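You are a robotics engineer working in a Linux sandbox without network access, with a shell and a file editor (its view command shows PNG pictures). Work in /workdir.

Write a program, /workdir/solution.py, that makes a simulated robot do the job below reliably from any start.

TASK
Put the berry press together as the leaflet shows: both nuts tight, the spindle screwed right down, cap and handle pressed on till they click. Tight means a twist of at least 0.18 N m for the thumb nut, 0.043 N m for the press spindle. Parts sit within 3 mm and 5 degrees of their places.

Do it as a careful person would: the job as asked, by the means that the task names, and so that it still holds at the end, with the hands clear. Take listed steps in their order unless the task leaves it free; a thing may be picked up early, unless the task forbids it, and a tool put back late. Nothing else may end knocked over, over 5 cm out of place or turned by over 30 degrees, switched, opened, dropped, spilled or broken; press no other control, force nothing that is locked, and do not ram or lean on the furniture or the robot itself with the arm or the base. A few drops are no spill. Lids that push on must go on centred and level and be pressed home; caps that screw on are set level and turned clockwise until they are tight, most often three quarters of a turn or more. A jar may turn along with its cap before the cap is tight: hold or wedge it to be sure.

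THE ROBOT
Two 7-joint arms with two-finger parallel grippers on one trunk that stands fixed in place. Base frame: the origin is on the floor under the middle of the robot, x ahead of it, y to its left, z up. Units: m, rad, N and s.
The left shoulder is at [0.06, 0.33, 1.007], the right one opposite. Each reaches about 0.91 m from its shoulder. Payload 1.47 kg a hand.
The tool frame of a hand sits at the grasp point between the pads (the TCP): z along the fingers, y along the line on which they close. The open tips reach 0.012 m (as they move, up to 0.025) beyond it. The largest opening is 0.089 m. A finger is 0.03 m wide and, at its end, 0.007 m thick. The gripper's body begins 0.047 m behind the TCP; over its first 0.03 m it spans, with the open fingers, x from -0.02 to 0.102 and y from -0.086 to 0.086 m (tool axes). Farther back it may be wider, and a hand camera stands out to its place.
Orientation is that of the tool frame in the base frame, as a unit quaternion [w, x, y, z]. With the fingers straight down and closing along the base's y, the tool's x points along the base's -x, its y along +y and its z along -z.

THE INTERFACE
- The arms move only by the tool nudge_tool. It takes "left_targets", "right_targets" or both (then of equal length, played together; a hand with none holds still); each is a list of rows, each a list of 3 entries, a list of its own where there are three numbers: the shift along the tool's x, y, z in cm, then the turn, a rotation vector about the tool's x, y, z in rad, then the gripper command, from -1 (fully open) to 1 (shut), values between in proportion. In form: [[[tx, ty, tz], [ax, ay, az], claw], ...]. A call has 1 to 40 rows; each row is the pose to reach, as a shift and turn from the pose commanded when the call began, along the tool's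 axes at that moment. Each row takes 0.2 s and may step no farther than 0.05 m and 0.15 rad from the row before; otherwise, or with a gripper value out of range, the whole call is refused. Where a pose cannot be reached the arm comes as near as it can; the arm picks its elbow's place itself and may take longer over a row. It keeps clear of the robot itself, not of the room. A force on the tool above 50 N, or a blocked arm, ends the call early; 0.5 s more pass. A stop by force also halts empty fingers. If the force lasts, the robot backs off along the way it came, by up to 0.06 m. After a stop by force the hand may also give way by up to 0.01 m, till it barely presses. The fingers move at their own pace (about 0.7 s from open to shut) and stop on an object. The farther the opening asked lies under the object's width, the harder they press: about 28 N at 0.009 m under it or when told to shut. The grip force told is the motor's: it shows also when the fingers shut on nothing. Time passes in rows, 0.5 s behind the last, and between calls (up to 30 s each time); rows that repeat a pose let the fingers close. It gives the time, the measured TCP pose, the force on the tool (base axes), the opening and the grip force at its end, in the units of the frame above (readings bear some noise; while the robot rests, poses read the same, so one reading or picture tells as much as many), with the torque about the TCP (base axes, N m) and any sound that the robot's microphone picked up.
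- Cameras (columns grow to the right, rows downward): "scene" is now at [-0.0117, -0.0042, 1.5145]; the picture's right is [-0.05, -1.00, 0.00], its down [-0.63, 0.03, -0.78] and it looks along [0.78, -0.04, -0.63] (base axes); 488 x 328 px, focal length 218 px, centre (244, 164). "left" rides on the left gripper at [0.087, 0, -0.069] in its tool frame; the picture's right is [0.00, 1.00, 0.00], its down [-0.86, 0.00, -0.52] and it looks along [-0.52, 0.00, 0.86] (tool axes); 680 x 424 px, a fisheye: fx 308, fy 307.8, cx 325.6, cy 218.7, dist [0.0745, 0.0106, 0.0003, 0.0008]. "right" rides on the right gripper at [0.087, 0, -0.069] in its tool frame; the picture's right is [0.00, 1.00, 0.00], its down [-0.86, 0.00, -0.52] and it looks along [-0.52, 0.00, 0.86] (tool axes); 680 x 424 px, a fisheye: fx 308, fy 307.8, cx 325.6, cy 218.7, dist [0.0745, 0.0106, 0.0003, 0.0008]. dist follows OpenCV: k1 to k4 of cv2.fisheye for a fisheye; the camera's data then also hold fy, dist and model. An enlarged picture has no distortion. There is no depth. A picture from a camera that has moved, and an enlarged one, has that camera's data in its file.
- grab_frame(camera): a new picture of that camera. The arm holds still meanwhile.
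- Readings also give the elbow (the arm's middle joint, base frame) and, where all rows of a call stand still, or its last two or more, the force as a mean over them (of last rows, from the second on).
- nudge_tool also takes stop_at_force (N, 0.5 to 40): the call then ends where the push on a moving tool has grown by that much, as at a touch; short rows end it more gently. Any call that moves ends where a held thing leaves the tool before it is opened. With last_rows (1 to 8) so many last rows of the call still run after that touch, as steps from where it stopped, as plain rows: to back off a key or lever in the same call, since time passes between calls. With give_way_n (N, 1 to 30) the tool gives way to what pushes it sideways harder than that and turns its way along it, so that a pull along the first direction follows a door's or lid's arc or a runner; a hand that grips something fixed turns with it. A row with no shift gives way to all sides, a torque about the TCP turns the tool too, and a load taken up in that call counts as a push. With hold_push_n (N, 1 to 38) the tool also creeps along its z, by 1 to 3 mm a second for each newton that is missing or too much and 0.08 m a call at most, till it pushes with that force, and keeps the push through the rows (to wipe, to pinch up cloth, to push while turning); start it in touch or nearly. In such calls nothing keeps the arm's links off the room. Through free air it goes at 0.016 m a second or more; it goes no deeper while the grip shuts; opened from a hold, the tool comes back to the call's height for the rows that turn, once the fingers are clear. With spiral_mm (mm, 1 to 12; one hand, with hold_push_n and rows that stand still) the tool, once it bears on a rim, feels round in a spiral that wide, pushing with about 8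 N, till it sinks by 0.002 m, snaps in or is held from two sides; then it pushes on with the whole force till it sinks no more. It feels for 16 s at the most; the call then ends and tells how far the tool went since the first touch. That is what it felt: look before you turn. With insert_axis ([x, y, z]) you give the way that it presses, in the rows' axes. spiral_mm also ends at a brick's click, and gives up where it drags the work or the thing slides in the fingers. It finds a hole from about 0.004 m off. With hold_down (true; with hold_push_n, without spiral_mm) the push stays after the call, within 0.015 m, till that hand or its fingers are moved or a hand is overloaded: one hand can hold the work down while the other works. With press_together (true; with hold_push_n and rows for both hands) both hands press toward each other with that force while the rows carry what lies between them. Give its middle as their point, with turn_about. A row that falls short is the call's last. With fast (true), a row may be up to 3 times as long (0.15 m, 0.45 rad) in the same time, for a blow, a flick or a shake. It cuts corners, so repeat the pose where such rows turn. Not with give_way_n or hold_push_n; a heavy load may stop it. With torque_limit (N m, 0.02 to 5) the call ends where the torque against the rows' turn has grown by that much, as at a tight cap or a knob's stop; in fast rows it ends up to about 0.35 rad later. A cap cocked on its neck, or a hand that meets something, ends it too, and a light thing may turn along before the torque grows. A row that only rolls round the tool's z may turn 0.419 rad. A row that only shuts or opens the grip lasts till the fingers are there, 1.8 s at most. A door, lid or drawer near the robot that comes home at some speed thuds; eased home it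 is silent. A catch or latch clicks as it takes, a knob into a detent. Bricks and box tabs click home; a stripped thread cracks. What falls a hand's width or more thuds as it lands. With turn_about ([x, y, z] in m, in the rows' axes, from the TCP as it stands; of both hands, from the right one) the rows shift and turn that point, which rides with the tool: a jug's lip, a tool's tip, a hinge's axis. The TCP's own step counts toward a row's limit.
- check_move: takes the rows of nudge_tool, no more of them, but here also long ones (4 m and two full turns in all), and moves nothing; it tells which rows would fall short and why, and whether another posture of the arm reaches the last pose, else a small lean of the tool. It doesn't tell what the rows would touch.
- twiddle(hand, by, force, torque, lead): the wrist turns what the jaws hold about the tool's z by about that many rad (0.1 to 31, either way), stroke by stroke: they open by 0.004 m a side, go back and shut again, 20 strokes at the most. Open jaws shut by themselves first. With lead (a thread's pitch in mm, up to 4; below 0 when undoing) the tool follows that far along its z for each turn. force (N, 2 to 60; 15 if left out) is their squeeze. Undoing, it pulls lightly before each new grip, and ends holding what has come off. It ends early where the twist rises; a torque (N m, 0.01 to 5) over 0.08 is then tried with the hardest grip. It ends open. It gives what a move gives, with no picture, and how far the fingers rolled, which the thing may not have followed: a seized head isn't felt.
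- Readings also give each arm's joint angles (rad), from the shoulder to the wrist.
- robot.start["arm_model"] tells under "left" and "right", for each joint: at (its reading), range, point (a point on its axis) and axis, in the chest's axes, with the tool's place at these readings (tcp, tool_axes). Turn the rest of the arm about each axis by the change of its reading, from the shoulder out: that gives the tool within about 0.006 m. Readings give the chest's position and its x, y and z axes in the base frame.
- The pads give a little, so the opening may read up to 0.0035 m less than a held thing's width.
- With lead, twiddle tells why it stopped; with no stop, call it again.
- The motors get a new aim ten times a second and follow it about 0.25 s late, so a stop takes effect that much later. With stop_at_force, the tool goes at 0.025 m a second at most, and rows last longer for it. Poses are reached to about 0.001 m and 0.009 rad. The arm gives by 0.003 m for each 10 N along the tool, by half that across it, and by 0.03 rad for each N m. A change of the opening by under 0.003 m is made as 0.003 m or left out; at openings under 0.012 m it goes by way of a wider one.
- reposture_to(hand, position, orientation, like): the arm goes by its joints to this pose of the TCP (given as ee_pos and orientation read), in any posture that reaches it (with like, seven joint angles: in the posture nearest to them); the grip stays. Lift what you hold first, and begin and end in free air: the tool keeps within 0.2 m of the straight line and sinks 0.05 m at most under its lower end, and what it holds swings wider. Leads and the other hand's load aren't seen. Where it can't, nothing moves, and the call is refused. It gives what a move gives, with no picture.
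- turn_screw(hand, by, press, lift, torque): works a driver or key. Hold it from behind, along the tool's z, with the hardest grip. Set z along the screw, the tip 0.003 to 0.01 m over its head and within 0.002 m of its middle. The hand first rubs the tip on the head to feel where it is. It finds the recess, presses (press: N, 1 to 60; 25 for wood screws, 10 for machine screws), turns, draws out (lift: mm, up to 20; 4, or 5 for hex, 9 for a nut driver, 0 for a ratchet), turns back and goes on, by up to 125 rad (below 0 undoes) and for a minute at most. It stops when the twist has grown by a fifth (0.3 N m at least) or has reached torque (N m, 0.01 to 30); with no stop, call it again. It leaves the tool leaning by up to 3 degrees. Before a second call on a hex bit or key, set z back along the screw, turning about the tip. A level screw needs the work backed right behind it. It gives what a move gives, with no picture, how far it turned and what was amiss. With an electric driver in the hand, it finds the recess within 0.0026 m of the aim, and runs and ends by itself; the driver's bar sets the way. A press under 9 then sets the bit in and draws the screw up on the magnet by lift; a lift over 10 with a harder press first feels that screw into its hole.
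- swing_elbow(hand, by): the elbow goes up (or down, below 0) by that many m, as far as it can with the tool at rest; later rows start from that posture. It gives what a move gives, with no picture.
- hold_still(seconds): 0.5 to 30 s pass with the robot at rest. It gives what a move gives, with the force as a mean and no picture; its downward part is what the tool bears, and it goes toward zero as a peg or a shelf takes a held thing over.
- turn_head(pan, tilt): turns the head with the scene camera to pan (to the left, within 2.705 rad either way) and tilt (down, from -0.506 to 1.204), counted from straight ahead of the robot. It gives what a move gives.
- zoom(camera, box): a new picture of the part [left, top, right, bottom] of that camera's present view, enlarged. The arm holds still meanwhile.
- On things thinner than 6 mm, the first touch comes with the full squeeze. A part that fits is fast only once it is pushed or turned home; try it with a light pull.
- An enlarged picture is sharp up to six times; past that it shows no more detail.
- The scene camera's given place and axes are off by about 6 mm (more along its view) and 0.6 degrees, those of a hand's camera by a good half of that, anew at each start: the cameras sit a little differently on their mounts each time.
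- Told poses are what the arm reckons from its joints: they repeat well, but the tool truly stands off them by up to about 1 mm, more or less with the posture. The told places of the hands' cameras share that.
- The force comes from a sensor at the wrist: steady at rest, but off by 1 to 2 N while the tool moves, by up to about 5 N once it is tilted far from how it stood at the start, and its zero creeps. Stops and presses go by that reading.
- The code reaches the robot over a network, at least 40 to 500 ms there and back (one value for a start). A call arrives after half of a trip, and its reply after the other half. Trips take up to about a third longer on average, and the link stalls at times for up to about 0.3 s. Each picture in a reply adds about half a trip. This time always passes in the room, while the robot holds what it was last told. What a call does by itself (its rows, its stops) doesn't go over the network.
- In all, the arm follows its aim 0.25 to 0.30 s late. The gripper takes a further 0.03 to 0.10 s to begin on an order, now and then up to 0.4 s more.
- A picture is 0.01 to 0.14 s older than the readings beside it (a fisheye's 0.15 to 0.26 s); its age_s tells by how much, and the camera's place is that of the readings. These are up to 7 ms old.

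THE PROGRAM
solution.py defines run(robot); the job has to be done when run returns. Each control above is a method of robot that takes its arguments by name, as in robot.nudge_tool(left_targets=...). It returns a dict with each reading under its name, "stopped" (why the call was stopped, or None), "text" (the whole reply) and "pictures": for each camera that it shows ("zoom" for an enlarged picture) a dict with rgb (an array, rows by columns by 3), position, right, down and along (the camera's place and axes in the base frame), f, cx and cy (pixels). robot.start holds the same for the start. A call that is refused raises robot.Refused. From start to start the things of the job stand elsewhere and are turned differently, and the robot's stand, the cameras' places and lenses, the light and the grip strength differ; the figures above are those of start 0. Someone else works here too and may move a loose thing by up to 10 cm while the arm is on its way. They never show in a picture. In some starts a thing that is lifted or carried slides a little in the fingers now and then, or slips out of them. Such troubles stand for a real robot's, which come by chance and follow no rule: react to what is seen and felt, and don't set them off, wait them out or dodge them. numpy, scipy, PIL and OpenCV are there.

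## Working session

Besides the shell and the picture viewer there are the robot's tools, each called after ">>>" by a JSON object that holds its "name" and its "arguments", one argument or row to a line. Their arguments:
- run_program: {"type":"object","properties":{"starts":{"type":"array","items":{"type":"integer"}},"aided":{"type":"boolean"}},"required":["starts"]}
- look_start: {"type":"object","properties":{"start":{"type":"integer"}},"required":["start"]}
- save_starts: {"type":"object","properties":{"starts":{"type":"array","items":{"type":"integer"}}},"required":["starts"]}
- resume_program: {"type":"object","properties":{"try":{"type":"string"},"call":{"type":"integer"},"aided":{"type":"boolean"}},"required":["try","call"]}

Start 0 reads:
t: 0.0
left_ee_pos: [0.3179, 0.6363, 1.0477]
left_orientation: [0.0, -0.001, 1.0, 0.0]
left_ft_force: [0.0, 0.0, 0.0]
left_torque: [0.0, 0.0, 0.0]
left_opening: 0.0888
left_grip_force: 0.1
left_joint angles: [-1.009, -0.269, 0.12, 2.086, 0.033, 1.323, 2.243]
left_elbow: [0.05, 0.303, 1.3031]
right_ee_pos: [0.368, -0.1361, 1.0908]
right_orientation: [0.0, 0.001, 1.0, 0.001]
right_ft_force: [0.0, 0.0, 0.0]
right_torque: [0.0, 0.0, 0.0]
right_opening: 0.0888
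right_grip_force: 0.1
right_joint angles: [1.035, -0.419, -0.37, 2.063, -0.148, 1.473, -2.431]
right_elbow: [0.0379, -0.404, 1.2951]
chest position: [-0.0, -0.0001, 1.0069]
chest axes: [[1.0, 0.0004, 0.0], [-0.0004, 1.0, 0.0], [0.0, 0.0, 1.0]]
head pan, tilt: [-0.045, 0.675]
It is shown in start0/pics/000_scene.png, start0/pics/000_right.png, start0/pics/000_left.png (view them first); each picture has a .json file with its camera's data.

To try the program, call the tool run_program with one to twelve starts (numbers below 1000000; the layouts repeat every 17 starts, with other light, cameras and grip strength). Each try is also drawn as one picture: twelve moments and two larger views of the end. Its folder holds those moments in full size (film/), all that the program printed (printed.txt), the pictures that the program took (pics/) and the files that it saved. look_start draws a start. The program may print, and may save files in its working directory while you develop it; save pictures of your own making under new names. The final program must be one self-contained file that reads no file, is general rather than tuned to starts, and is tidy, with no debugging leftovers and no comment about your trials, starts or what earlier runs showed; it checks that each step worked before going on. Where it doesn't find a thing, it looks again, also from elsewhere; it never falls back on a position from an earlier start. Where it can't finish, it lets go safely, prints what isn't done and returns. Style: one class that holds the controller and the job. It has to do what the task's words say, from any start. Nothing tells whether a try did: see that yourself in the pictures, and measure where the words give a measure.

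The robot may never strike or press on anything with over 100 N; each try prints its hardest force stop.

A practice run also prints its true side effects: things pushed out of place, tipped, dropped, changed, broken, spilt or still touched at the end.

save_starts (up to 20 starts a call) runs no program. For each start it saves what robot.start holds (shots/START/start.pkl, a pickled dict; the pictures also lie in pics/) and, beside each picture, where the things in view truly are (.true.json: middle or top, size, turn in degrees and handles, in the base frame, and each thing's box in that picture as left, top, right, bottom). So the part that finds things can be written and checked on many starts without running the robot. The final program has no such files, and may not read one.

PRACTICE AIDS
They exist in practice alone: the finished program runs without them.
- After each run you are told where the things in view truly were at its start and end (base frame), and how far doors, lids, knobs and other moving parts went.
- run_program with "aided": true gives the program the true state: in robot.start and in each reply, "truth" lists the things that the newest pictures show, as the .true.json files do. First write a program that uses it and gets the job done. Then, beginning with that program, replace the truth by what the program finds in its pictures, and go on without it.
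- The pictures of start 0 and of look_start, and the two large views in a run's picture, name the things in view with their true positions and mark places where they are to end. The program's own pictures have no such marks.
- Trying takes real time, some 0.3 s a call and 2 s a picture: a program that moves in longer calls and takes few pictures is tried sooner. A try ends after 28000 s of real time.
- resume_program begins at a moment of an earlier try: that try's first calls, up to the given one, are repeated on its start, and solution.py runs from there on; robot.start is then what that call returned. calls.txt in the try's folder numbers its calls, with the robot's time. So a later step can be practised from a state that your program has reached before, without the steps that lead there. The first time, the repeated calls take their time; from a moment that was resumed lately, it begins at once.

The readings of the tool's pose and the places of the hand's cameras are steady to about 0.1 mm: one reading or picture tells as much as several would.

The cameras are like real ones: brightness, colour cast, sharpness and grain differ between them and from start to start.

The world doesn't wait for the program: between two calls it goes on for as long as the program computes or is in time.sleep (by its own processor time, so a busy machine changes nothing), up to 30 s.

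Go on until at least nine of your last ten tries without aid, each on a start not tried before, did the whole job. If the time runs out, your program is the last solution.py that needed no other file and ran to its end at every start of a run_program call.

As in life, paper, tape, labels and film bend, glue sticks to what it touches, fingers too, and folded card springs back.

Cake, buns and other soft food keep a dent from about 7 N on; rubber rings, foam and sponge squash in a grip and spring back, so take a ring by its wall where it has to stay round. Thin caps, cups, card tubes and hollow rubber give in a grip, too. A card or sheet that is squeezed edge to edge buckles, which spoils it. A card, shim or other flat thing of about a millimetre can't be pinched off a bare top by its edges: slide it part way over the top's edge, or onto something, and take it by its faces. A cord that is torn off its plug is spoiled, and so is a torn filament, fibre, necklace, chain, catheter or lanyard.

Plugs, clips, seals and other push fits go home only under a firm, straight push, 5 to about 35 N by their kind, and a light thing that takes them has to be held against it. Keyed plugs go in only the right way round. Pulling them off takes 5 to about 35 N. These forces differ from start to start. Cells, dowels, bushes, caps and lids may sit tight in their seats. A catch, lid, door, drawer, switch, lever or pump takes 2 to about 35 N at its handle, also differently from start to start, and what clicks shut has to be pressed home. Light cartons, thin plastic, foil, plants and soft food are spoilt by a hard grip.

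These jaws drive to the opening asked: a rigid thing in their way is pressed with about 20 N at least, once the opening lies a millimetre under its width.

```bash
cd /workdir; ls -laR . | head -50; nproc; free -g; python3 -c "import sys, numpy, scipy, cv2; print(sys.version, numpy.__version__, scipy.__version__, cv2.__version__)"; for f in start0/pics/*.json; do echo $f; cat $f; echo; done
```

```text
.:
total 16
drwxr-xr-x  4 agent agent 4096 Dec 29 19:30 .
drwxr-xr-x 22 root  root  4096 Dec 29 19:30 ..
drwxr-xr-x  2 agent agent 4096 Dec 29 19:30 pics
drwxr-xr-x  3 agent agent 4096 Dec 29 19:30 start0

./pics:
total 8
drwxr-xr-x 2 agent agent 4096 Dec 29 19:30 .
drwxr-xr-x 4 agent agent 4096 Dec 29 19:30 ..

./start0:
total 12
drwxr-xr-x 3 agent agent 4096 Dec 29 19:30 .
drwxr-xr-x 4 agent agent 4096 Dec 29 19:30 ..
drwxr-xr-x 2 agent agent 4096 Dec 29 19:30 pics

./start0/pics:
total 1148
drwxr-xr-x 2 agent agent   4096 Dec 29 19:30 .
drwxr-xr-x 3 agent agent   4096 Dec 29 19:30 ..
-rw-r--r-- 1 agent agent    269 Jan  1  1970 000_left.json
-rw-r--r-- 1 agent agent 443011 Jan  1  1970 000_left.png
-rw-r--r-- 1 agent agent    270 Jan  1  1970 000_right.json
-rw-r--r-- 1 agent agent 421253 Jan  1  1970 000_right.png
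-rw-r--r-- 1 agent agent    200 Jan  1  1970 000_scene.json
-rw-r--r-- 1 agent agent 285904 Jan  1  1970 000_scene.png
2
               total        used        free      shared  buff/cache   available
Mem:               3           0           3           0           0           3
Swap:              0           0           0
3.13.15 (main, Aug  5 2026, 12:25:43) [GCC 15.3.0] 2.3.5 1.16.1 4.12.0
start0/pics/000_left.json
{"position": [0.2313, 0.6367, 1.1168], "right": [-0.0034, 1.0, 0.0003], "down": [0.8562, 0.0028, 0.5167], "along": [0.5167, 0.002, -0.8562], "f": 308.0, "cx": 325.6, "cy": 218.7, "fy": 307.8, "dist": [0.0745, 0.0106, 0.0003, 0.0008], "model": "fisheye", "age_s": 0.224}
start0/pics/000_right.json
{"position": [0.2826, -0.1362, 1.1601], "right": [0.0004, 1.0, 0.0006], "down": [0.8563, -0.0006, 0.5164], "along": [0.5164, 0.0004, -0.8563], "f": 308.0, "cx": 325.6, "cy": 218.7, "fy": 307.8, "dist": [0.0745, 0.0106, 0.0003, 0.0008], "model": "fisheye", "age_s": 0.23}
start0/pics/000_scene.json
{"position": [-0.0117, -0.0042, 1.5145], "right": [-0.0456, -0.999, 0.0], "down": [-0.6252, 0.0285, -0.7799], "along": [0.7791, -0.0356, -0.6258], "f": 218.5, "cx": 244.0, "cy": 164.0, "age_s": 0.021}
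```

View /workdir/start0/pics/000_scene.png

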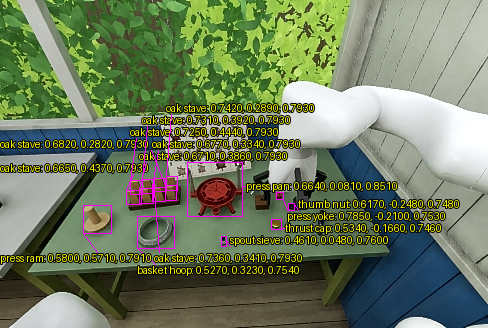

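View /workdir/start0/pics/000_right.png

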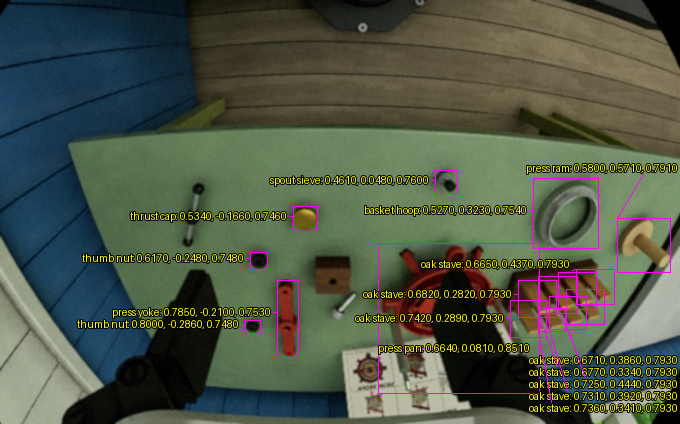

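View /workdir/start0/pics/000_left.png

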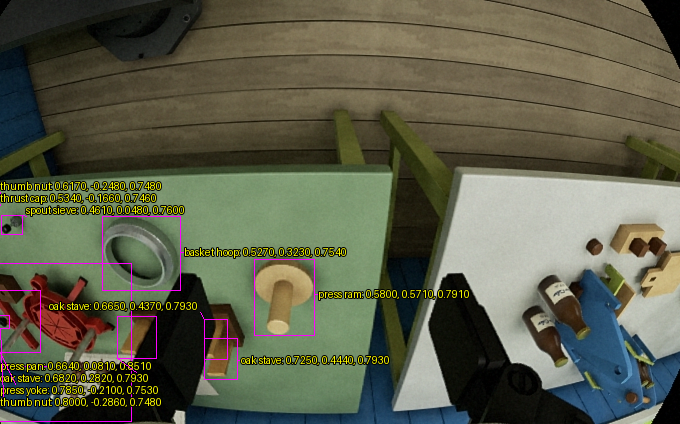

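>>> {"name": "save_starts", "arguments": {
  "starts": [0,1,2,3,4,5,6,7,8,9,10,11,12,13,14,15,16]
}}

```text
shots/0: start.pkl, pics/000_scene.true.json, pics/000_right.true.json, pics/000_left.true.json
shots/1: start.pkl, pics/000_scene.true.json, pics/000_right.true.json, pics/000_left.true.json
shots/2: start.pkl, pics/000_scene.true.json, pics/000_right.true.json, pics/000_left.true.json
shots/3: start.pkl, pics/000_scene.true.json, pics/000_right.true.json, pics/000_left.true.json
shots/4: start.pkl, pics/000_scene.true.json, pics/000_right.true.json, pics/000_left.true.json
shots/5: start.pkl, pics/000_scene.true.json, pics/000_right.true.json, pics/000_left.true.json
shots/6: start.pkl, pics/000_scene.true.json, pics/000_right.true.json, pics/000_left.true.json
shots/7: start.pkl, pics/000_scene.true.json, pics/000_right.true.json, pics/000_left.true.json
shots/8: start.pkl, pics/000_scene.true.json, pics/000_right.true.json, pics/000_left.true.json
shots/9: start.pkl, pics/000_scene.true.json, pics/000_right.true.json, pics/000_left.true.json
shots/10: start.pkl, pics/000_scene.true.json, pics/000_right.true.json, pics/000_left.true.json
shots/11: start.pkl, pics/000_scene.true.json, pics/000_right.true.json, pics/000_left.true.json
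shots/12: start.pkl, pics/000_scene.true.json, pics/000_right.true.json, pics/000_left.true.json
shots/13: start.pkl, pics/000_scene.true.json, pics/000_right.true.json, pics/000_left.true.json
shots/14: start.pkl, pics/000_scene.true.json, pics/000_right.true.json, pics/000_left.true.json
shots/15: start.pkl, pics/000_scene.true.json, pics/000_right.true.json, pics/000_left.true.json
shots/16: start.pkl, pics/000_scene.true.json, pics/000_right.true.json, pics/000_left.true.json
```

>>> {"name": "look_start", "arguments": {
  "start": 1
}}

```text
t: 0.0
left_ee_pos: [0.4471, 0.6705, 1.0089]
left_orientation: [-0.001, 0.001, 1.0, 0.0]
left_ft_force: [0.0, 0.0, 0.0]
left_torque: [0.0, 0.0, 0.0]
left_opening: 0.0888
left_grip_force: 0.0
left_joint angles: [-0.517, 0.136, -0.218, 1.759, 0.03, 1.251, 2.396]
left_elbow: [0.1329, 0.3849, 1.2902]
right_ee_pos: [0.4192, -0.1954, 1.0603]
right_orientation: [0.0, 0.0, 1.0, 0.001]
right_ft_force: [0.0, 0.0, 0.0]
right_torque: [0.0, 0.0, 0.0]
right_opening: 0.0888
right_grip_force: 0.1
right_joint angles: [1.417, -0.536, -0.824, 2.084, -0.386, 1.449, -2.424]
right_elbow: [0.0798, -0.453, 1.2769]
chest position: [0.0, -0.0002, 1.0072]
chest axes: [[1.0, 0.0004, 0.0], [-0.0004, 1.0, 0.0], [0.0, 0.0, 1.0]]
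head pan, tilt: [-0.031, 0.831]
pictures: runs/002_start1/pics/000_scene.png, runs/002_start1/pics/000_right.png, runs/002_start1/pics/000_left.png
```

```bash
cd /workdir; cat shots/0/pics/000_scene.true.json; echo; cat shots/0/pics/000_right.true.json | head -c 600; python3 -c "
import pickle
s=pickle.load(open('shots/0/start.pkl','rb'))
for k,v in s.items():
    if k=='pictures':
        for c,p in v.items(): print(c,{a:(b if a!='rgb' else b.shape) for a,b in p.items()})
    else: print(k,v)
"
```

```text
{"time_s": 0.0, "things": [{"name": "press pan", "centre": [0.664, 0.081, 0.851], "size": [0.228, 0.205, 0.222], "yaw": -89.0, "tilt": 0, "foot_top_z": [0.74, 0.962], "box": [187, 162, 242, 216]}, {"name": "spout sieve", "centre": [0.461, 0.048, 0.76], "size": [0.022, 0.022, 0.041], "yaw": -172.0, "tilt": 0, "foot_top_z": [0.74, 0.781], "box": [221, 236, 226, 246]}, {"name": "oak stave", "centre": [0.665, 0.437, 0.793], "size": [0.034, 0.01, 0.095], "yaw": -84.0, "tilt": 0, "foot_top_z": [0.746, 0.841], "box": [126, 190, 141, 204]}, {"name": "oak stave", "centre": [0.671, 0.386, 0.793], "size": [0.034, 0.01, 0.095], "yaw": -84.0, "tilt": 0, "foot_top_z": [0.746, 0.841], "box": [139, 188, 153, 203]}, {"name": "oak stave", "centre": [0.677, 0.334, 0.793], "size": [0.034, 0.01, 0.095], "yaw": -84.0, "tilt": 0, "foot_top_z": [0.746, 0.841], "box": [152, 187, 165, 201]}, {"name": "oak stave", "centre": [0.682, 0.282, 0.793], "size": [0.034, 0.01, 0.095], "yaw": -84.0, "tilt": 0, "foot_top_z": [0.746, 0.841], "box": [165, 185, 176, 200]}, {"name": "oak stave", "centre": [0.725, 0.444, 0.793], "size": [0.034, 0.01, 0.095], "yaw": -84.0, "tilt": 0, "foot_top_z": [0.746, 0.841], "box": [130, 180, 142, 194]}, {"name": "oak stave", "centre": [0.731, 0.392, 0.793], "size": [0.034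, 0.01, 0.095], "yaw": -84.0, "tilt": 0, "foot_top_z": [0.746, 0.841], "box": [142, 179, 153, 193]}, {"name": "oak stave", "centre": [0.736, 0.341, 0.793], "size": [0.034, 0.01, 0.095], "yaw": -84.0, "tilt": 0, "foot_top_z": [0.746, 0.841], "box": [154, 178, 165, 191]}, {"name": "oak stave", "centre": [0.742, 0.289, 0.793], "size": [0.034, 0.01, 0.095], "yaw": -84.0, "tilt": 0, "foot_top_z": [0.746, 0.841], "box": [166, 176, 177, 190]}, {"name": "basket hoop", "centre": [0.527, 0.323, 0.754], "size": [0.14, 0.14, 0.029], "yaw": 83.0, "tilt": 0, "foot_top_z": [0.74, 0.769], "box": [137, 216, 174, 248]}, {"name": "press ram", "centre": [0.58, 0.571, 0.791], "size": [0.095, 0.095, 0.102], "yaw": 131.0, "tilt": 0, "foot_top_z": [0.74, 0.842], "box": [83, 205, 111, 233]}, {"name": "press yoke", "centre": [0.785, -0.21, 0.753], "size": [0.228, 0.04, 0.026], "yaw": 178.0, "tilt": 0, "foot_top_z": [0.74, 0.766], "box": [276, 192, 283, 199]}, {"name": "thrust cap", "centre": [0.534, -0.166, 0.746], "size": [0.039, 0.039, 0.013], "yaw": -107.0, "tilt": 0, "foot_top_z": [0.74, 0.753], "box": [271, 219, 281, 229]}, {"name": "thumb nut", "centre": [0.617, -0.248, 0.748], "size": [0.03, 0.03, 0.017], "yaw": -50.0, "tilt": 0, "foot_top_z": [0.74, 0.757], "box": [288, 203, 294, 210]}, {"name": "thumb nut", "centre": [0.8, -0.286, 0.748], "size": [0.03, 0.03, 0.017], "yaw": 149.0, "tilt": 0, "foot_top_z": [0.74, 0.757]}]}
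{"time_s": 0.0, "things": [{"name": "press pan", "centre": [0.664, 0.081, 0.851], "size": [0.228, 0.205, 0.222], "yaw": -89.0, "tilt": 0, "foot_top_z": [0.74, 0.962], "box": [378, 243, 539, 393]}, {"name": "spout sieve", "centre": [0.461, 0.048, 0.76], "size": [0.022, 0.022, 0.041], "yaw": -172.0, "tilt": 0, "foot_top_z": [0.74, 0.781], "box": [435, 170, 457, 193]}, {"name": "oak stave", "centre": [0.665, 0.437, 0.793], "size": [0.034, 0.01, 0.095], "yaw": -84.0, "tilt": 0, "foot_top_z": [0.746, 0.841], "box": [576, 269, 614, 304]}, {"name": "oak stave", "centre": [0.671, 0.386, 0.793], "size"stopped None
text t: 0.0
left_ee_pos: [0.3179, 0.6363, 1.0477]
left_orientation: [0.0, -0.001, 1.0, 0.0]
left_ft_force: [0.0, 0.0, 0.0]
left_torque: [0.0, 0.0, 0.0]
left_opening: 0.0888
left_grip_force: 0.1
left_joint angles: [-1.009, -0.269, 0.12, 2.086, 0.033, 1.323, 2.243]
left_elbow: [0.05, 0.303, 1.3031]
right_ee_pos: [0.368, -0.1361, 1.0908]
right_orientation: [0.0, 0.001, 1.0, 0.001]
right_ft_force: [0.0, 0.0, 0.0]
right_torque: [0.0, 0.0, 0.0]
right_opening: 0.0888
right_grip_force: 0.1
right_joint angles: [1.035, -0.419, -0.37, 2.063, -0.148, 1.473, -2.431]
right_elbow: [0.0379, -0.404, 1.2951]
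chest position: [-0.0, -0.0001, 1.0069]
chest axes: [[1.0, 0.0004, 0.0], [-0.0004, 1.0, 0.0], [0.0, 0.0, 1.0]]
head pan, tilt: [-0.045, 0.675]
t 0.0
left_ee_pos [0.3179, 0.6363, 1.0477]
left_orientation [0.0, -0.001, 1.0, 0.0]
left_ft_force [0.0, 0.0, 0.0]
left_torque [0.0, 0.0, 0.0]
left_opening 0.0888
left_grip_force 0.1
left_joint angles [-1.009, -0.269, 0.12, 2.086, 0.033, 1.323, 2.243]
left_elbow [0.05, 0.303, 1.3031]
right_ee_pos [0.368, -0.1361, 1.0908]
right_orientation [0.0, 0.001, 1.0, 0.001]
right_ft_force [0.0, 0.0, 0.0]
right_torque [0.0, 0.0, 0.0]
right_opening 0.0888
right_grip_force 0.1
right_joint angles [1.035, -0.419, -0.37, 2.063, -0.148, 1.473, -2.431]
right_elbow [0.0379, -0.404, 1.2951]
chest position [-0.0, -0.0001, 1.0069]
chest axes [[1.0, 0.0004, 0.0], [-0.0004, 1.0, 0.0], [0.0, 0.0, 1.0]]
head pan, tilt [-0.045, 0.675]
scene {'position': array([-0.0117, -0.0042,  1.5145]), 'right': array([-0.0456, -0.999 ,  0.    ]), 'down': array([-0.6252,  0.0285, -0.7799]), 'along': array([ 0.7791, -0.0356, -0.6258]), 'f': 218.5, 'cx': 244.0, 'cy': 164.0, 'age_s': 0.021, 'rgb': (328, 488, 3)}
right {'position': array([ 0.2826, -0.1362,  1.1601]), 'right': array([4.e-04, 1.e+00, 6.e-04]), 'down': array([ 8.563e-01, -6.000e-04,  5.164e-01]), 'along': array([ 5.164e-01,  4.000e-04, -8.563e-01]), 'f': 308.0, 'cx': 325.6, 'cy': 218.7, 'fy': 307.8, 'dist': array([0.0745, 0.0106, 0.0003, 0.0008]), 'model': 'fisheye', 'age_s': 0.23, 'rgb': (424, 680, 3)}
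left {'position': array([0.2313, 0.6367, 1.1168]), 'right': array([-3.4e-03,  1.0e+00,  3.0e-04]), 'down': array([0.8562, 0.0028, 0.5167]), 'along': array([ 0.5167,  0.002 , -0.8562]), 'f': 308.0, 'cx': 325.6, 'cy': 218.7, 'fy': 307.8, 'dist': array([0.0745, 0.0106, 0.0003, 0.0008]), 'model': 'fisheye', 'age_s': 0.224, 'rgb': (424, 680, 3)}
arm_model {'left': {'at': [-1.0081, -0.26896, 0.12008, 2.08549, 0.03281, 1.32296, 2.24257], 'range': [[-3.05433, 3.05433], [-2.02458, 2.05949], [-3.05433, 3.05433], [-0.05236, 3.15905], [-3.05433, 3.05433], [-1.65806, 3.10669], [-3.05433, 3.05433]], 'point': [[0.06, 0.33, 0.0], [0.06, 0.33, 0.0], [0.0185, 0.2641, 0.2825], [0.0506, 0.3033, 0.2963], [0.2707, 0.5768, 0.2875], [0.2707, 0.5768, 0.2875], [0.318, 0.6363, 0.1906]], 'axis': [[0.0, 0.0, -1.0], [-0.8458, 0.5334, 0.0], [0.1417, 0.2248, -0.964], [-0.7781, 0.6273, 0.0319], [-0.6025, -0.7597, 0.2449], [-0.7835, 0.6214, 0.0], [-0.0003, -0.0004, 1.0]], 'slides': [False, False, False, False, False, False, False], 'tcp': [0.318, 0.6364, 0.0408], 'tool_axes': [[-1.0, -0.0012, -0.0003], [-0.0012, 1.0, 0.0004], [0.0003, 0.0004, -1.0]]}, 'right': {'at': [1.03463, -0.41905, -0.37036, 2.06263, -0.148, 1.47253, -2.43107], 'range': [[-3.05433, 3.05433], [-2.02458, 2.05949], [-3.05433, 3.05433], [-0.05236, 3.15905], [-3.05433, 3.05433], [-1.65806, 3.10669], [-3.05433, 3.05433]], 'point': [[0.06, -0.33, 0.0], [0.06, -0.33, 0.0], [-0.0009, -0.4325, 0.2677], [0.0383, -0.4038, 0.2876], [0.3103, -0.1859, 0.3306], [0.3103, -0.1859, 0.3306], [0.368, -0.1363, 0.2336]], 'axis': [[0.0, 0.0, 1.0], [-0.8597, 0.5108, 0.0], [-0.2078, -0.3498, 0.9135], [-0.6325, 0.7605, 0.1473], [0.7559, 0.6475, -0.0972], [-0.6505, 0.7595, 0.0006], [0.0004, 0.001, -1.0]], 'slides': [False, False, False, False, False, False, False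], 'tcp': [0.3681, -0.1362, 0.0838], 'tool_axes': [[-1.0, 0.0024, -0.0004], [0.0024, 1.0, 0.001], [0.0004, 0.001, -1.0]]}}
```

View /workdir/runs/002_start1/pics/000_scene.png

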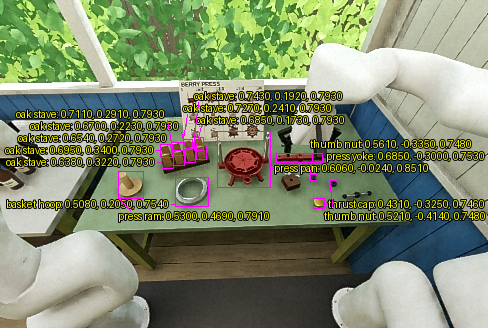

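```bash
cd /workdir; cat > solution.py <<'E'
import numpy as np
def run(robot):
    print(robot.start.keys())
    r=robot.zoom(camera="scene", box=[172,74,272,142])
    print(r.keys()); print(r['text'])
    print({k:(v if k!='rgb' else v.shape) for k,v in r['pictures']['zoom'].items()})
    for box in ([176,76,224,112],[220,76,268,112],[176,104,224,140],[220,104,268,140],[200,120,300,195],[270,120,380,215],[110,125,215,215],[225,150,285,195]):
        r=robot.zoom(camera="scene", box=box)
    print(r.get('truth'))
E
python3 - <<'E'
import json
for s in range(17):
    seen={}
    for c in ('scene','right','left'):
        for t in json.load(open(f'/workdir/shots/{s}/pics/000_{c}.true.json'))['things']:
            seen[(t['name'],tuple(t['centre']))]=t
    print('---',s)
    for k,t in seen.items():
        if t['name']!='oak stave': print('  ',t['name'],t['centre'],t['size'],t['yaw'],t['tilt'],t['foot_top_z'], {a:b for a,b in t.items() if a not in('name','centre','size','yaw','tilt','foot_top_z','box')})
    st=[t for t in seen.values() if t['name']=='oak stave']
    print('   staves',len(st),[sum(t['centre'][i] for t in st)/len(st) for i in range(3)],st[0]['yaw'])
E
```

```text
--- 0
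   press pan [0.664, 0.081, 0.851] [0.228, 0.205, 0.222] -89.0 0 [0.74, 0.962] {}
   spout sieve [0.461, 0.048, 0.76] [0.022, 0.022, 0.041] -172.0 0 [0.74, 0.781] {}
   basket hoop [0.527, 0.323, 0.754] [0.14, 0.14, 0.029] 83.0 0 [0.74, 0.769] {}
   press ram [0.58, 0.571, 0.791] [0.095, 0.095, 0.102] 131.0 0 [0.74, 0.842] {}
   press yoke [0.785, -0.21, 0.753] [0.228, 0.04, 0.026] 178.0 0 [0.74, 0.766] {}
   thrust cap [0.534, -0.166, 0.746] [0.039, 0.039, 0.013] -107.0 0 [0.74, 0.753] {}
   thumb nut [0.617, -0.248, 0.748] [0.03, 0.03, 0.017] -50.0 0 [0.74, 0.757] {}
   thumb nut [0.8, -0.286, 0.748] [0.03, 0.03, 0.017] 149.0 0 [0.74, 0.757] {}
   staves 8 [0.7036250000000001, 0.36312500000000003, 0.793] -84.0
--- 1
   press pan [0.606, -0.024, 0.851] [0.228, 0.205, 0.222] -82.0 0 [0.74, 0.962] {}
   spout sieve [0.783, -0.235, 0.76] [0.022, 0.022, 0.041] 136.0 0 [0.74, 0.781] {}
   basket hoop [0.508, 0.205, 0.754] [0.14, 0.14, 0.029] -85.0 0 [0.74, 0.769] {}
   press ram [0.53, 0.469, 0.791] [0.095, 0.095, 0.102] -126.0 0 [0.74, 0.842] {}
   press yoke [0.685, -0.3, 0.753] [0.228, 0.04, 0.026] -90.0 0 [0.74, 0.766] {}
   thrust cap [0.431, -0.325, 0.746] [0.039, 0.039, 0.013] 106.0 0 [0.74, 0.753] {}
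   thumb nut [0.521, -0.414, 0.748] [0.03, 0.03, 0.017] 98.0 0 [0.74, 0.757] {}
   thumb nut [0.561, -0.335, 0.748] [0.03, 0.03, 0.017] -101.0 0 [0.74, 0.757] {}
   staves 8 [0.690375, 0.25675, 0.793] -72.0
--- 2
   press pan [0.637, 0.038, 0.851] [0.228, 0.205, 0.222] -86.0 0 [0.74, 0.962] {}
   spout sieve [0.392, 0.125, 0.76] [0.022, 0.022, 0.041] 73.0 0 [0.74, 0.781] {}
   basket hoop [0.457, 0.261, 0.754] [0.14, 0.14, 0.029] -172.0 0 [0.74, 0.769] {}
   press ram [0.432, 0.403, 0.791] [0.095, 0.095, 0.102] 0.0 0 [0.74, 0.842] {}
   press yoke [0.726, -0.221, 0.753] [0.228, 0.04, 0.026] -96.0 0 [0.74, 0.766] {}
   thrust cap [0.495, -0.23, 0.746] [0.039, 0.039, 0.013] -134.0 0 [0.74, 0.753] {}
   thumb nut [0.656, -0.287, 0.748] [0.03, 0.03, 0.017] -54.0 0 [0.74, 0.757] {}
   thumb nut [0.599, -0.341, 0.748] [0.03, 0.03, 0.017] -164.0 0 [0.74, 0.757] {}
   staves 8 [0.683, 0.332, 0.793] -101.0
--- 3
   press pan [0.569, 0.091, 0.851] [0.228, 0.205, 0.222] -98.0 0 [0.74, 0.962] {}
   spout sieve [0.722, 0.126, 0.76] [0.022, 0.022, 0.041] 44.0 0 [0.74, 0.781] {}
   basket hoop [0.452, 0.333, 0.754] [0.14, 0.14, 0.029] 8.0 0 [0.74, 0.769] {}
   press ram [0.516, 0.517, 0.791] [0.095, 0.095, 0.102] -104.0 0 [0.74, 0.842] {}
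   press yoke [0.745, -0.287, 0.753] [0.228, 0.04, 0.026] -69.0 0 [0.74, 0.766] {}
   thrust cap [0.396, -0.03, 0.746] [0.039, 0.039, 0.013] -15.0 0 [0.74, 0.753] {}
   thumb nut [0.594, -0.198, 0.748] [0.03, 0.03, 0.017] -91.0 0 [0.74, 0.757] {}
   thumb nut [0.625, -0.299, 0.748] [0.03, 0.03, 0.017] -148.0 0 [0.74, 0.757] {}
   staves 8 [0.659, 0.348125, 0.793] -92.0
--- 4
   press pan [0.58, 0.037, 0.851] [0.228, 0.205, 0.222] -2.0 0 [0.74, 0.962] {}
   spout sieve [0.8, -0.37, 0.76] [0.022, 0.022, 0.041] 168.0 0 [0.74, 0.781] {}
   basket hoop [0.496, 0.296, 0.754] [0.14, 0.14, 0.029] 74.0 0 [0.74, 0.769] {}
   press ram [0.505, 0.482, 0.791] [0.095, 0.095, 0.102] 15.0 0 [0.74, 0.842] {}
   press yoke [0.878, -0.299, 0.753] [0.228, 0.04, 0.026] -12.0 0 [0.74, 0.766] {}
   thrust cap [0.446, -0.181, 0.746] [0.039, 0.039, 0.013] -73.0 0 [0.74, 0.753] {}
   thumb nut [0.741, -0.211, 0.748] [0.03, 0.03, 0.017] 126.0 0 [0.74, 0.757] {}
   thumb nut [0.655, -0.279, 0.748] [0.03, 0.03, 0.017] 172.0 0 [0.74, 0.757] {}
   staves 8 [0.6835, 0.34925, 0.793] -75.0
--- 5
   press pan [0.653, -0.037, 0.851] [0.228, 0.205, 0.222] -80.0 0 [0.74, 0.962] {}
   spout sieve [0.81, -0.369, 0.76] [0.022, 0.022, 0.041] 79.0 0 [0.74, 0.781] {}
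   basket hoop [0.541, 0.234, 0.754] [0.14, 0.14, 0.029] 89.0 0 [0.74, 0.769] {}
   press ram [0.531, 0.428, 0.791] [0.095, 0.095, 0.102] 113.0 0 [0.74, 0.842] {}
   press yoke [0.747, -0.337, 0.753] [0.228, 0.04, 0.026] -93.0 0 [0.74, 0.766] {}
   thrust cap [0.546, -0.336, 0.746] [0.039, 0.039, 0.013] -148.0 0 [0.74, 0.753] {}
   thumb nut [0.671, -0.332, 0.748] [0.03, 0.03, 0.017] 170.0 0 [0.74, 0.757] {}
   thumb nut [0.683, -0.427, 0.748] [0.03, 0.03, 0.017] 90.0 0 [0.74, 0.757] {}
   staves 8 [0.7308749999999999, 0.2755, 0.793] -68.0
--- 6
   press pan [0.547, -0.034, 0.851] [0.228, 0.205, 0.222] 2.0 0 [0.74, 0.962] {}
   spout sieve [0.751, -0.306, 0.76] [0.022, 0.022, 0.041] 178.0 0 [0.74, 0.781] {}
   basket hoop [0.464, 0.164, 0.754] [0.14, 0.14, 0.029] -176.0 0 [0.74, 0.769] {}
   press ram [0.47, 0.421, 0.791] [0.095, 0.095, 0.102] -39.0 0 [0.74, 0.842] {}
   press yoke [0.718, -0.381, 0.753] [0.228, 0.04, 0.026] 7.0 0 [0.74, 0.766] {}
   thrust cap [0.439, -0.299, 0.746] [0.039, 0.039, 0.013] 32.0 0 [0.74, 0.753] {}
   thumb nut [0.668, -0.276, 0.748] [0.03, 0.03, 0.017] -83.0 0 [0.74, 0.757] {}
   thumb nut [0.414, -0.39, 0.748] [0.03, 0.03, 0.017] 140.0 0 [0.74, 0.757] {}
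   staves 8 [0.65075, 0.27325, 0.793] -76.0
--- 7
   press pan [0.56, -0.051, 0.851] [0.228, 0.205, 0.222] -85.0 0 [0.74, 0.962] {}
   spout sieve [0.405, -0.101, 0.76] [0.022, 0.022, 0.041] -54.0 0 [0.74, 0.781] {}
   basket hoop [0.452, 0.274, 0.754] [0.14, 0.14, 0.029] 20.0 0 [0.74, 0.769] {}
   press ram [0.637, 0.412, 0.791] [0.095, 0.095, 0.102] -105.0 0 [0.74, 0.842] {}
   press yoke [0.733, -0.383, 0.753] [0.228, 0.04, 0.026] -3.0 0 [0.74, 0.766] {}
   thrust cap [0.397, -0.318, 0.746] [0.039, 0.039, 0.013] 172.0 0 [0.74, 0.753] {}
   thumb nut [0.453, -0.248, 0.748] [0.03, 0.03, 0.017] -139.0 0 [0.74, 0.757] {}
   thumb nut [0.515, -0.351, 0.748] [0.03, 0.03, 0.017] 41.0 0 [0.74, 0.757] {}
   staves 8 [0.633, 0.20350000000000001, 0.793] -88.0
--- 8
   press pan [0.535, -0.068, 0.851] [0.228, 0.205, 0.222] -90.0 0 [0.74, 0.962] {}
   spout sieve [0.683, -0.007, 0.76] [0.022, 0.022, 0.041] -4.0 0 [0.74, 0.781] {}
   basket hoop [0.471, 0.15, 0.754] [0.14, 0.14, 0.029] -85.0 0 [0.74, 0.769] {}
   press ram [0.476, 0.389, 0.791] [0.095, 0.095, 0.102] -162.0 0 [0.74, 0.842] {}
   press yoke [0.742, -0.454, 0.753] [0.228, 0.04, 0.026] 96.0 0 [0.74, 0.766] {}
   thrust cap [0.49, -0.291, 0.746] [0.039, 0.039, 0.013] 41.0 0 [0.74, 0.753] {}
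   thumb nut [0.58, -0.342, 0.748] [0.03, 0.03, 0.017] 131.0 0 [0.74, 0.757] {}
   thumb nut [0.591, -0.464, 0.748] [0.03, 0.03, 0.017] -13.0 0 [0.74, 0.757] {}
   staves 8 [0.66575, 0.2065, 0.793] -91.0
--- 9
   press pan [0.584, 0.063, 0.851] [0.228, 0.205, 0.222] 176.0 0 [0.74, 0.962] {}
   spout sieve [0.759, -0.178, 0.76] [0.022, 0.022, 0.041] 159.0 0 [0.74, 0.781] {}
   basket hoop [0.47, 0.319, 0.754] [0.14, 0.14, 0.029] 2.0 0 [0.74, 0.769] {}
   press ram [0.456, 0.497, 0.791] [0.095, 0.095, 0.102] -43.0 0 [0.74, 0.842] {}
   press yoke [0.684, -0.226, 0.753] [0.228, 0.04, 0.026] -97.0 0 [0.74, 0.766] {}
   thrust cap [0.406, -0.153, 0.746] [0.039, 0.039, 0.013] -144.0 0 [0.74, 0.753] {}
   thumb nut [0.573, -0.248, 0.748] [0.03, 0.03, 0.017] -102.0 0 [0.74, 0.757] {}
   thumb nut [0.67, -0.406, 0.748] [0.03, 0.03, 0.017] 131.0 0 [0.74, 0.757] {}
   staves 8 [0.631125, 0.343875, 0.793] -97.0
--- 10
   press pan [0.625, 0.09, 0.851] [0.228, 0.205, 0.222] -3.0 0 [0.74, 0.962] {}
   spout sieve [0.664, -0.363, 0.76] [0.022, 0.022, 0.041] -104.0 0 [0.74, 0.781] {}
   basket hoop [0.419, 0.128, 0.754] [0.14, 0.14, 0.029] -89.0 0 [0.74, 0.769] {}
   press ram [0.433, 0.316, 0.791] [0.095, 0.095, 0.102] -47.0 0 [0.74, 0.842] {}
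   press yoke [0.832, -0.25, 0.753] [0.228, 0.04, 0.026] 11.0 0 [0.74, 0.766] {}
   thrust cap [0.458, -0.157, 0.746] [0.039, 0.039, 0.013] -57.0 0 [0.74, 0.753] {}
   thumb nut [0.621, -0.215, 0.748] [0.03, 0.03, 0.017] -48.0 0 [0.74, 0.757] {}
   thumb nut [0.57, -0.374, 0.748] [0.03, 0.03, 0.017] -170.0 0 [0.74, 0.757] {}
   staves 8 [0.595, 0.360375, 0.793] -103.0
--- 11
   press pan [0.621, 0.03, 0.851] [0.228, 0.205, 0.222] -90.0 0 [0.74, 0.962] {}
   spout sieve [0.782, -0.052, 0.76] [0.022, 0.022, 0.041] 69.0 0 [0.74, 0.781] {}
   basket hoop [0.539, 0.261, 0.754] [0.14, 0.14, 0.029] -107.0 0 [0.74, 0.769] {}
   press ram [0.62, 0.51, 0.791] [0.095, 0.095, 0.102] -82.0 0 [0.74, 0.842] {}
   press yoke [0.488, -0.227, 0.753] [0.228, 0.04, 0.026] 74.0 0 [0.74, 0.766] {}
   thrust cap [0.621, -0.245, 0.746] [0.039, 0.039, 0.013] -20.0 0 [0.74, 0.753] {}
   thumb nut [0.868, -0.245, 0.748] [0.03, 0.03, 0.017] 4.0 0 [0.74, 0.757] {}
   thumb nut [0.75, -0.261, 0.748] [0.03, 0.03, 0.017] 132.0 0 [0.74, 0.757] {}
   staves 8 [0.7090000000000001, 0.284, 0.793] -92.0
--- 12
   press pan [0.691, -0.044, 0.851] [0.228, 0.205, 0.222] -92.0 0 [0.74, 0.962] {}
   spout sieve [0.494, -0.381, 0.76] [0.022, 0.022, 0.041] 32.0 0 [0.74, 0.781] {}
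   basket hoop [0.494, 0.207, 0.754] [0.14, 0.14, 0.029] 159.0 0 [0.74, 0.769] {}
   press ram [0.679, 0.489, 0.791] [0.095, 0.095, 0.102] 78.0 0 [0.74, 0.842] {}
   press yoke [0.709, -0.424, 0.753] [0.228, 0.04, 0.026] -91.0 0 [0.74, 0.766] {}
   thrust cap [0.486, -0.262, 0.746] [0.039, 0.039, 0.013] 152.0 0 [0.74, 0.753] {}
   thumb nut [0.572, -0.266, 0.748] [0.03, 0.03, 0.017] 153.0 0 [0.74, 0.757] {}
   thumb nut [0.573, -0.337, 0.748] [0.03, 0.03, 0.017] 121.0 0 [0.74, 0.757] {}
   staves 8 [0.729375, 0.260125, 0.793] -116.0
--- 13
   press pan [0.684, 0.038, 0.851] [0.228, 0.205, 0.222] -83.0 0 [0.74, 0.962] {}
   spout sieve [0.558, -0.437, 0.76] [0.022, 0.022, 0.041] -35.0 0 [0.74, 0.781] {}
   basket hoop [0.482, 0.239, 0.754] [0.14, 0.14, 0.029] -91.0 0 [0.74, 0.769] {}
   press ram [0.54, 0.413, 0.791] [0.095, 0.095, 0.102] -1.0 0 [0.74, 0.842] {}
   press yoke [0.744, -0.323, 0.753] [0.228, 0.04, 0.026] -97.0 0 [0.74, 0.766] {}
   thrust cap [0.436, -0.275, 0.746] [0.039, 0.039, 0.013] -82.0 0 [0.74, 0.753] {}
   thumb nut [0.544, -0.326, 0.748] [0.03, 0.03, 0.017] -152.0 0 [0.74, 0.757] {}
   thumb nut [0.614, -0.334, 0.748] [0.03, 0.03, 0.017] 101.0 0 [0.74, 0.757] {}
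   staves 8 [0.70725, 0.3185, 0.793] -98.0
--- 14
   press pan [0.615, 0.042, 0.851] [0.228, 0.205, 0.222] 6.0 0 [0.74, 0.962] {}
   spout sieve [0.505, -0.102, 0.76] [0.022, 0.022, 0.041] -161.0 0 [0.74, 0.781] {}
   basket hoop [0.548, 0.34, 0.754] [0.14, 0.14, 0.029] -124.0 0 [0.74, 0.769] {}
   press ram [0.762, 0.503, 0.791] [0.095, 0.095, 0.102] 178.0 0 [0.74, 0.842] {}
   press yoke [0.914, -0.234, 0.753] [0.228, 0.04, 0.026] -7.0 0 [0.74, 0.766] {}
   thrust cap [0.546, -0.199, 0.746] [0.039, 0.039, 0.013] 99.0 0 [0.74, 0.753] {}
   thumb nut [0.797, -0.151, 0.748] [0.03, 0.03, 0.017] -83.0 0 [0.74, 0.757] {}
   thumb nut [0.627, -0.253, 0.748] [0.03, 0.03, 0.017] -25.0 0 [0.74, 0.757] {}
   staves 8 [0.735875, 0.2905, 0.793] -95.0
--- 15
   press pan [0.578, -0.006, 0.851] [0.228, 0.205, 0.222] 91.0 0 [0.74, 0.962] {}
   spout sieve [0.382, 0.081, 0.76] [0.022, 0.022, 0.041] 161.0 0 [0.74, 0.781] {}
   basket hoop [0.482, 0.206, 0.754] [0.14, 0.14, 0.029] -93.0 0 [0.74, 0.769] {}
   press ram [0.443, 0.363, 0.791] [0.095, 0.095, 0.102] 118.0 0 [0.74, 0.842] {}
   press yoke [0.696, -0.359, 0.753] [0.228, 0.04, 0.026] 81.0 0 [0.74, 0.766] {}
   thrust cap [0.47, -0.202, 0.746] [0.039, 0.039, 0.013] -133.0 0 [0.74, 0.753] {}
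   thumb nut [0.581, -0.324, 0.748] [0.03, 0.03, 0.017] -117.0 0 [0.74, 0.757] {}
   thumb nut [0.606, -0.393, 0.748] [0.03, 0.03, 0.017] 139.0 0 [0.74, 0.757] {}
   staves 8 [0.68125, 0.2705, 0.793] -113.0
--- 16
   press pan [0.591, -0.028, 0.851] [0.228, 0.205, 0.222] -84.0 0 [0.74, 0.962] {}
   spout sieve [0.751, -0.154, 0.76] [0.022, 0.022, 0.041] -46.0 0 [0.74, 0.781] {}
   basket hoop [0.476, 0.228, 0.754] [0.14, 0.14, 0.029] -148.0 0 [0.74, 0.769] {}
   press ram [0.456, 0.421, 0.791] [0.095, 0.095, 0.102] 153.0 0 [0.74, 0.842] {}
   press yoke [0.693, -0.291, 0.753] [0.228, 0.04, 0.026] -87.0 0 [0.74, 0.766] {}
   thrust cap [0.419, -0.232, 0.746] [0.039, 0.039, 0.013] -144.0 0 [0.74, 0.753] {}
   thumb nut [0.589, -0.352, 0.748] [0.03, 0.03, 0.017] 4.0 0 [0.74, 0.757] {}
   thumb nut [0.454, -0.392, 0.748] [0.03, 0.03, 0.017] -31.0 0 [0.74, 0.757] {}
   staves 8 [0.6495, 0.23299999999999998, 0.793] -96.0
```

>>> {"name": "run_program", "arguments": {
  "starts": [1],
  "aided": true
}}

```text
start 1: the program ran to its end; ended at 1 s after 9 calls; force stops 0; side effects: none; picture: runs/003_start1/film.png
truly, at the start (base frame, m): press pan middle [0.606, -0.024, 0.851], turned -82.0 degrees; spout sieve middle [0.783, -0.235, 0.76], turned 136.0 degrees; oak stave middle [0.638, 0.322, 0.793], turned -72.0 degrees; oak stave middle [0.654, 0.272, 0.793], turned -72.0 degrees; oak stave middle [0.67, 0.223, 0.793], turned -72.0 degrees; oak stave middle [0.685, 0.173, 0.793], turned -72.0 degrees; oak stave middle [0.695, 0.34, 0.793], turned -72.0 degrees; oak stave middle [0.711, 0.291, 0.793], turned -72.0 degrees; oak stave middle [0.727, 0.241, 0.793], turned -72.0 degrees; oak stave middle [0.743, 0.192, 0.793], turned -72.0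 degrees; basket hoop middle [0.508, 0.205, 0.754], turned -85.0 degrees; press ram middle [0.53, 0.469, 0.791], turned -126.0 degrees; press yoke middle [0.685, -0.3, 0.753], turned -90.0 degrees; thrust cap middle [0.431, -0.325, 0.746], turned 106.0 degrees; thumb nut middle [0.521, -0.414, 0.748], turned 98.0 degrees; thumb nut middle [0.561, -0.335, 0.748], turned -101.0 degrees
truly, at the end (base frame, m): press pan middle [0.606, -0.024, 0.851], turned -82.0 degrees; spout sieve middle [0.783, -0.235, 0.76], turned 136.0 degrees; oak stave middle [0.638, 0.322, 0.793], turned -72.0 degrees; oak stave middle [0.654, 0.272, 0.793], turned -72.0 degrees; oak stave middle [0.67, 0.223, 0.793], turned -72.0 degrees; oak stave middle [0.685, 0.173, 0.793], turned -72.0 degrees; oak stave middle [0.695, 0.34, 0.793], turned -72.0 degrees; oak stave middle [0.711, 0.291, 0.793], turned -72.0 degrees; oak stave middle [0.727, 0.241, 0.793], turned -72.0 degrees; oak stave middle [0.743, 0.192, 0.793], turned -72.0 degrees; basket hoop middle [0.508, 0.205, 0.754], turned -85.0 degrees; press ram middle [0.53, 0.469, 0.791], turned -126.0 degrees; press yoke middle [0.685, -0.3, 0.753], turned -90.0 degrees; thrust cap middle [0.431, -0.325, 0.746], turned 106.0 degrees; thumb nut middle [0.521, -0.414, 0.748], turned 98.0 degrees; thumb nut middle [0.561, -0.335, 0.748], turned -101.0 degrees
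ay([-0.0189, -0.0027,  1.5011]), 'right': array([-0.0319, -0.9995,  0.    ]), 'down': array([-0.7376,  0.0235, -0.6749]), 'along': array([ 0.6745, -0.0215, -0.7379]), 'f': 1011.3, 'cx': 350.1, 'cy': 434.1, 'age_s': 0.03, 'rgb': (328, 488, 3)}
[{'name': 'press pan', 'centre': [0.606, -0.024, 0.851], 'size': [0.228, 0.205, 0.222], 'yaw': -82.0, 'tilt': 0, 'foot_top_z': [0.74, 0.962]}, {'name': 'spout sieve', 'centre': [0.783, -0.235, 0.76], 'size': [0.022, 0.022, 0.041], 'yaw': 136.0, 'tilt': 0, 'foot_top_z': [0.74, 0.781]}, {'name': 'oak stave', 'centre': [0.638, 0.322, 0.793], 'size': [0.034, 0.01, 0.095], 'yaw': -72.0, 'tilt': 0, 'foot_top_z': [0.746, 0.841]}, {'name': 'oak stave', 'centre': [0.654, 0.272, 0.793], 'size': [0.034, 0.01, 0.095], 'yaw': -72.0, 'tilt': 0, 'foot_top_z': [0.746, 0.841]}, {'name': 'oak stave', 'centre': [0.67, 0.223, 0.793], 'size': [0.034, 0.01, 0.095], 'yaw': -72.0, 'tilt': 0, 'foot_top_z': [0.746, 0.841]}, {'name': 'oak stave', 'centre': [0.685, 0.173, 0.793], 'size': [0.034, 0.01, 0.095], 'yaw': -72.0, 'tilt': 0, 'foot_top_z': [0.746, 0.841]}, {'name': 'oak stave', 'centre': [0.695, 0.34, 0.793], 'size': [0.034, 0.01, 0.095], 'yaw': -72.0, 'tilt': 0, 'foot_top_z': [0.746, 0.841]}, {'name': 'oak stave', 'centre': [0.711, 0.291, 0.793], 'size': [0.034, 0.01, 0.095], 'yaw': -72.0, 'tilt': 0, 'foot_top_z': [0.746, 0.841]}, {'name': 'oak stave', 'centre': [0.727, 0.241, 0.793], 'size': [0.034, 0.01, 0.095], 'yaw': -72.0, 'tilt': 0, 'foot_top_z': [0.746, 0.841]}, {'name': 'oak stave', 'centre': [0.743, 0.192, 0.793], 'size': [0.034, 0.01, 0.095], 'yaw': -72.0, 'tilt': 0, 'foot_top_z': [0.746, 0.841]}, {'name': 'basket hoop', 'centre': [0.508, 0.205, 0.754], 'size': [0.14, 0.14, 0.029], 'yaw': -85.0, 'tilt': 0, 'foot_top_z': [0.74, 0.769]}, {'name':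 'press ram', 'centre': [0.53, 0.469, 0.791], 'size': [0.095, 0.095, 0.102], 'yaw': -126.0, 'tilt': 0, 'foot_top_z': [0.74, 0.842]}, {'name': 'press yoke', 'centre': [0.685, -0.3, 0.753], 'size': [0.228, 0.04, 0.026], 'yaw': -90.0, 'tilt': 0, 'foot_top_z': [0.74, 0.766]}, {'name': 'thrust cap', 'centre': [0.431, -0.325, 0.746], 'size': [0.039, 0.039, 0.013], 'yaw': 106.0, 'tilt': 0, 'foot_top_z': [0.74, 0.753]}, {'name': 'thumb nut', 'centre': [0.521, -0.414, 0.748], 'size': [0.03, 0.03, 0.017], 'yaw': 98.0, 'tilt': 0, 'foot_top_z': [0.74, 0.757]}, {'name': 'thumb nut', 'centre': [0.561, -0.335, 0.748], 'size': [0.03, 0.03, 0.017], 'yaw': -101.0, 'tilt': 0, 'foot_top_z': [0.74, 0.757]}]
```

```bash
cd /workdir; ls -R runs/003_start1; cat runs/003_start1/printed.txt | cut -c1-600 | head -30; cat runs/003_start1/calls.txt; python3 - <<'E'
from PIL import Image
import glob
fs=sorted(glob.glob('/workdir/runs/003_start1/pics/*zoom*.png'))
print(fs,[Image.open(f).size for f in fs])
E
```

```text
runs/003_start1:
calls.txt
film
film.png
pics
printed.txt
solution.py

runs/003_start1/film:
00_0s.png
01_0s.png
02_0s.png
03_0s.png
04_0s.png
05_0s.png
06_1s.png
07_1s.png
08_1s.png
09_1s.png
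10_1s.png
11_1s.png

runs/003_start1/pics:
000_left.json
000_left.png
000_right.json
000_right.png
000_scene.json
000_scene.png
001_zoom.json
001_zoom.png
002_zoom.json
002_zoom.png
003_zoom.json
003_zoom.png
004_zoom.json
004_zoom.png
005_zoom.json
005_zoom.png
006_zoom.json
006_zoom.png
007_zoom.json
007_zoom.png
008_zoom.json
008_zoom.png
009_zoom.json
009_zoom.png
dict_keys(['stopped', 'text', 't', 'left_ee_pos', 'left_orientation', 'left_ft_force', 'left_torque', 'left_opening', 'left_grip_force', 'left_joint angles', 'left_elbow', 'right_ee_pos', 'right_orientation', 'right_ft_force', 'right_torque', 'right_opening', 'right_grip_force', 'right_joint angles', 'right_elbow', 'chest position', 'chest axes', 'head pan, tilt', 'truth', 'pictures', 'arm_model'])
dict_keys(['stopped', 'text', '4.82 times; it has an f, cx and cy of its own', 'truth', 'pictures'])
4.82 times; it has an f, cx and cy of its own
{'position': array([-0.0189, -0.0027,  1.5011]), 'right': array([-0.0319, -0.9995,  0.    ]), 'down': array([-0.7376,  0.0235, -0.6749]), 'along': array([ 0.6745, -0.0215, -0.7379]), 'f': 1011.3, 'cx': 350.1, 'cy': 434.1, 'age_s': 0.03, 'rgb': (328, 488, 3)}
[{'name': 'press pan', 'centre': [0.606, -0.024, 0.851], 'size': [0.228, 0.205, 0.222], 'yaw': -82.0, 'tilt': 0, 'foot_top_z': [0.74, 0.962]}, {'name': 'spout sieve', 'centre': [0.783, -0.235, 0.76], 'size': [0.022, 0.022, 0.041], 'yaw': 136.0, 'tilt': 0, 'foot_top_z': [0.74, 0.781]}, {'name': 'oak stave', 'centre': [0.638, 0.322, 0.793], 'size': [0.034, 0.01, 0.095], 'yaw': -72.0, 'tilt': 0, 'foot_top_z': [0.746, 0.841]}, {'name': 'oak stave', 'centre': [0.654, 0.272, 0.793], 'size': [0.034, 0.01, 0.095], 'yaw': -72.0, 'tilt': 0, 'foot_top_z': [0.746, 0.841]}, {'name': 'oak stave', 'centre': 
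1 0.1 s zoom
2 0.2 s zoom
3 0.3 s zoom
4 0.5 s zoom
5 0.6 s zoom
6 0.7 s zoom
7 0.8 s zoom
8 0.9 s zoom
9 1.0 s zoom
['/workdir/runs/003_start1/pics/001_zoom.png', '/workdir/runs/003_start1/pics/002_zoom.png', '/workdir/runs/003_start1/pics/003_zoom.png', '/workdir/runs/003_start1/pics/004_zoom.png', '/workdir/runs/003_start1/pics/005_zoom.png', '/workdir/runs/003_start1/pics/006_zoom.png', '/workdir/runs/003_start1/pics/007_zoom.png', '/workdir/runs/003_start1/pics/008_zoom.png', '/workdir/runs/003_start1/pics/009_zoom.png'] [(488, 328), (488, 328), (488, 328), (488, 328), (488, 328), (488, 328), (488, 328), (488, 328), (488, 328)]
```

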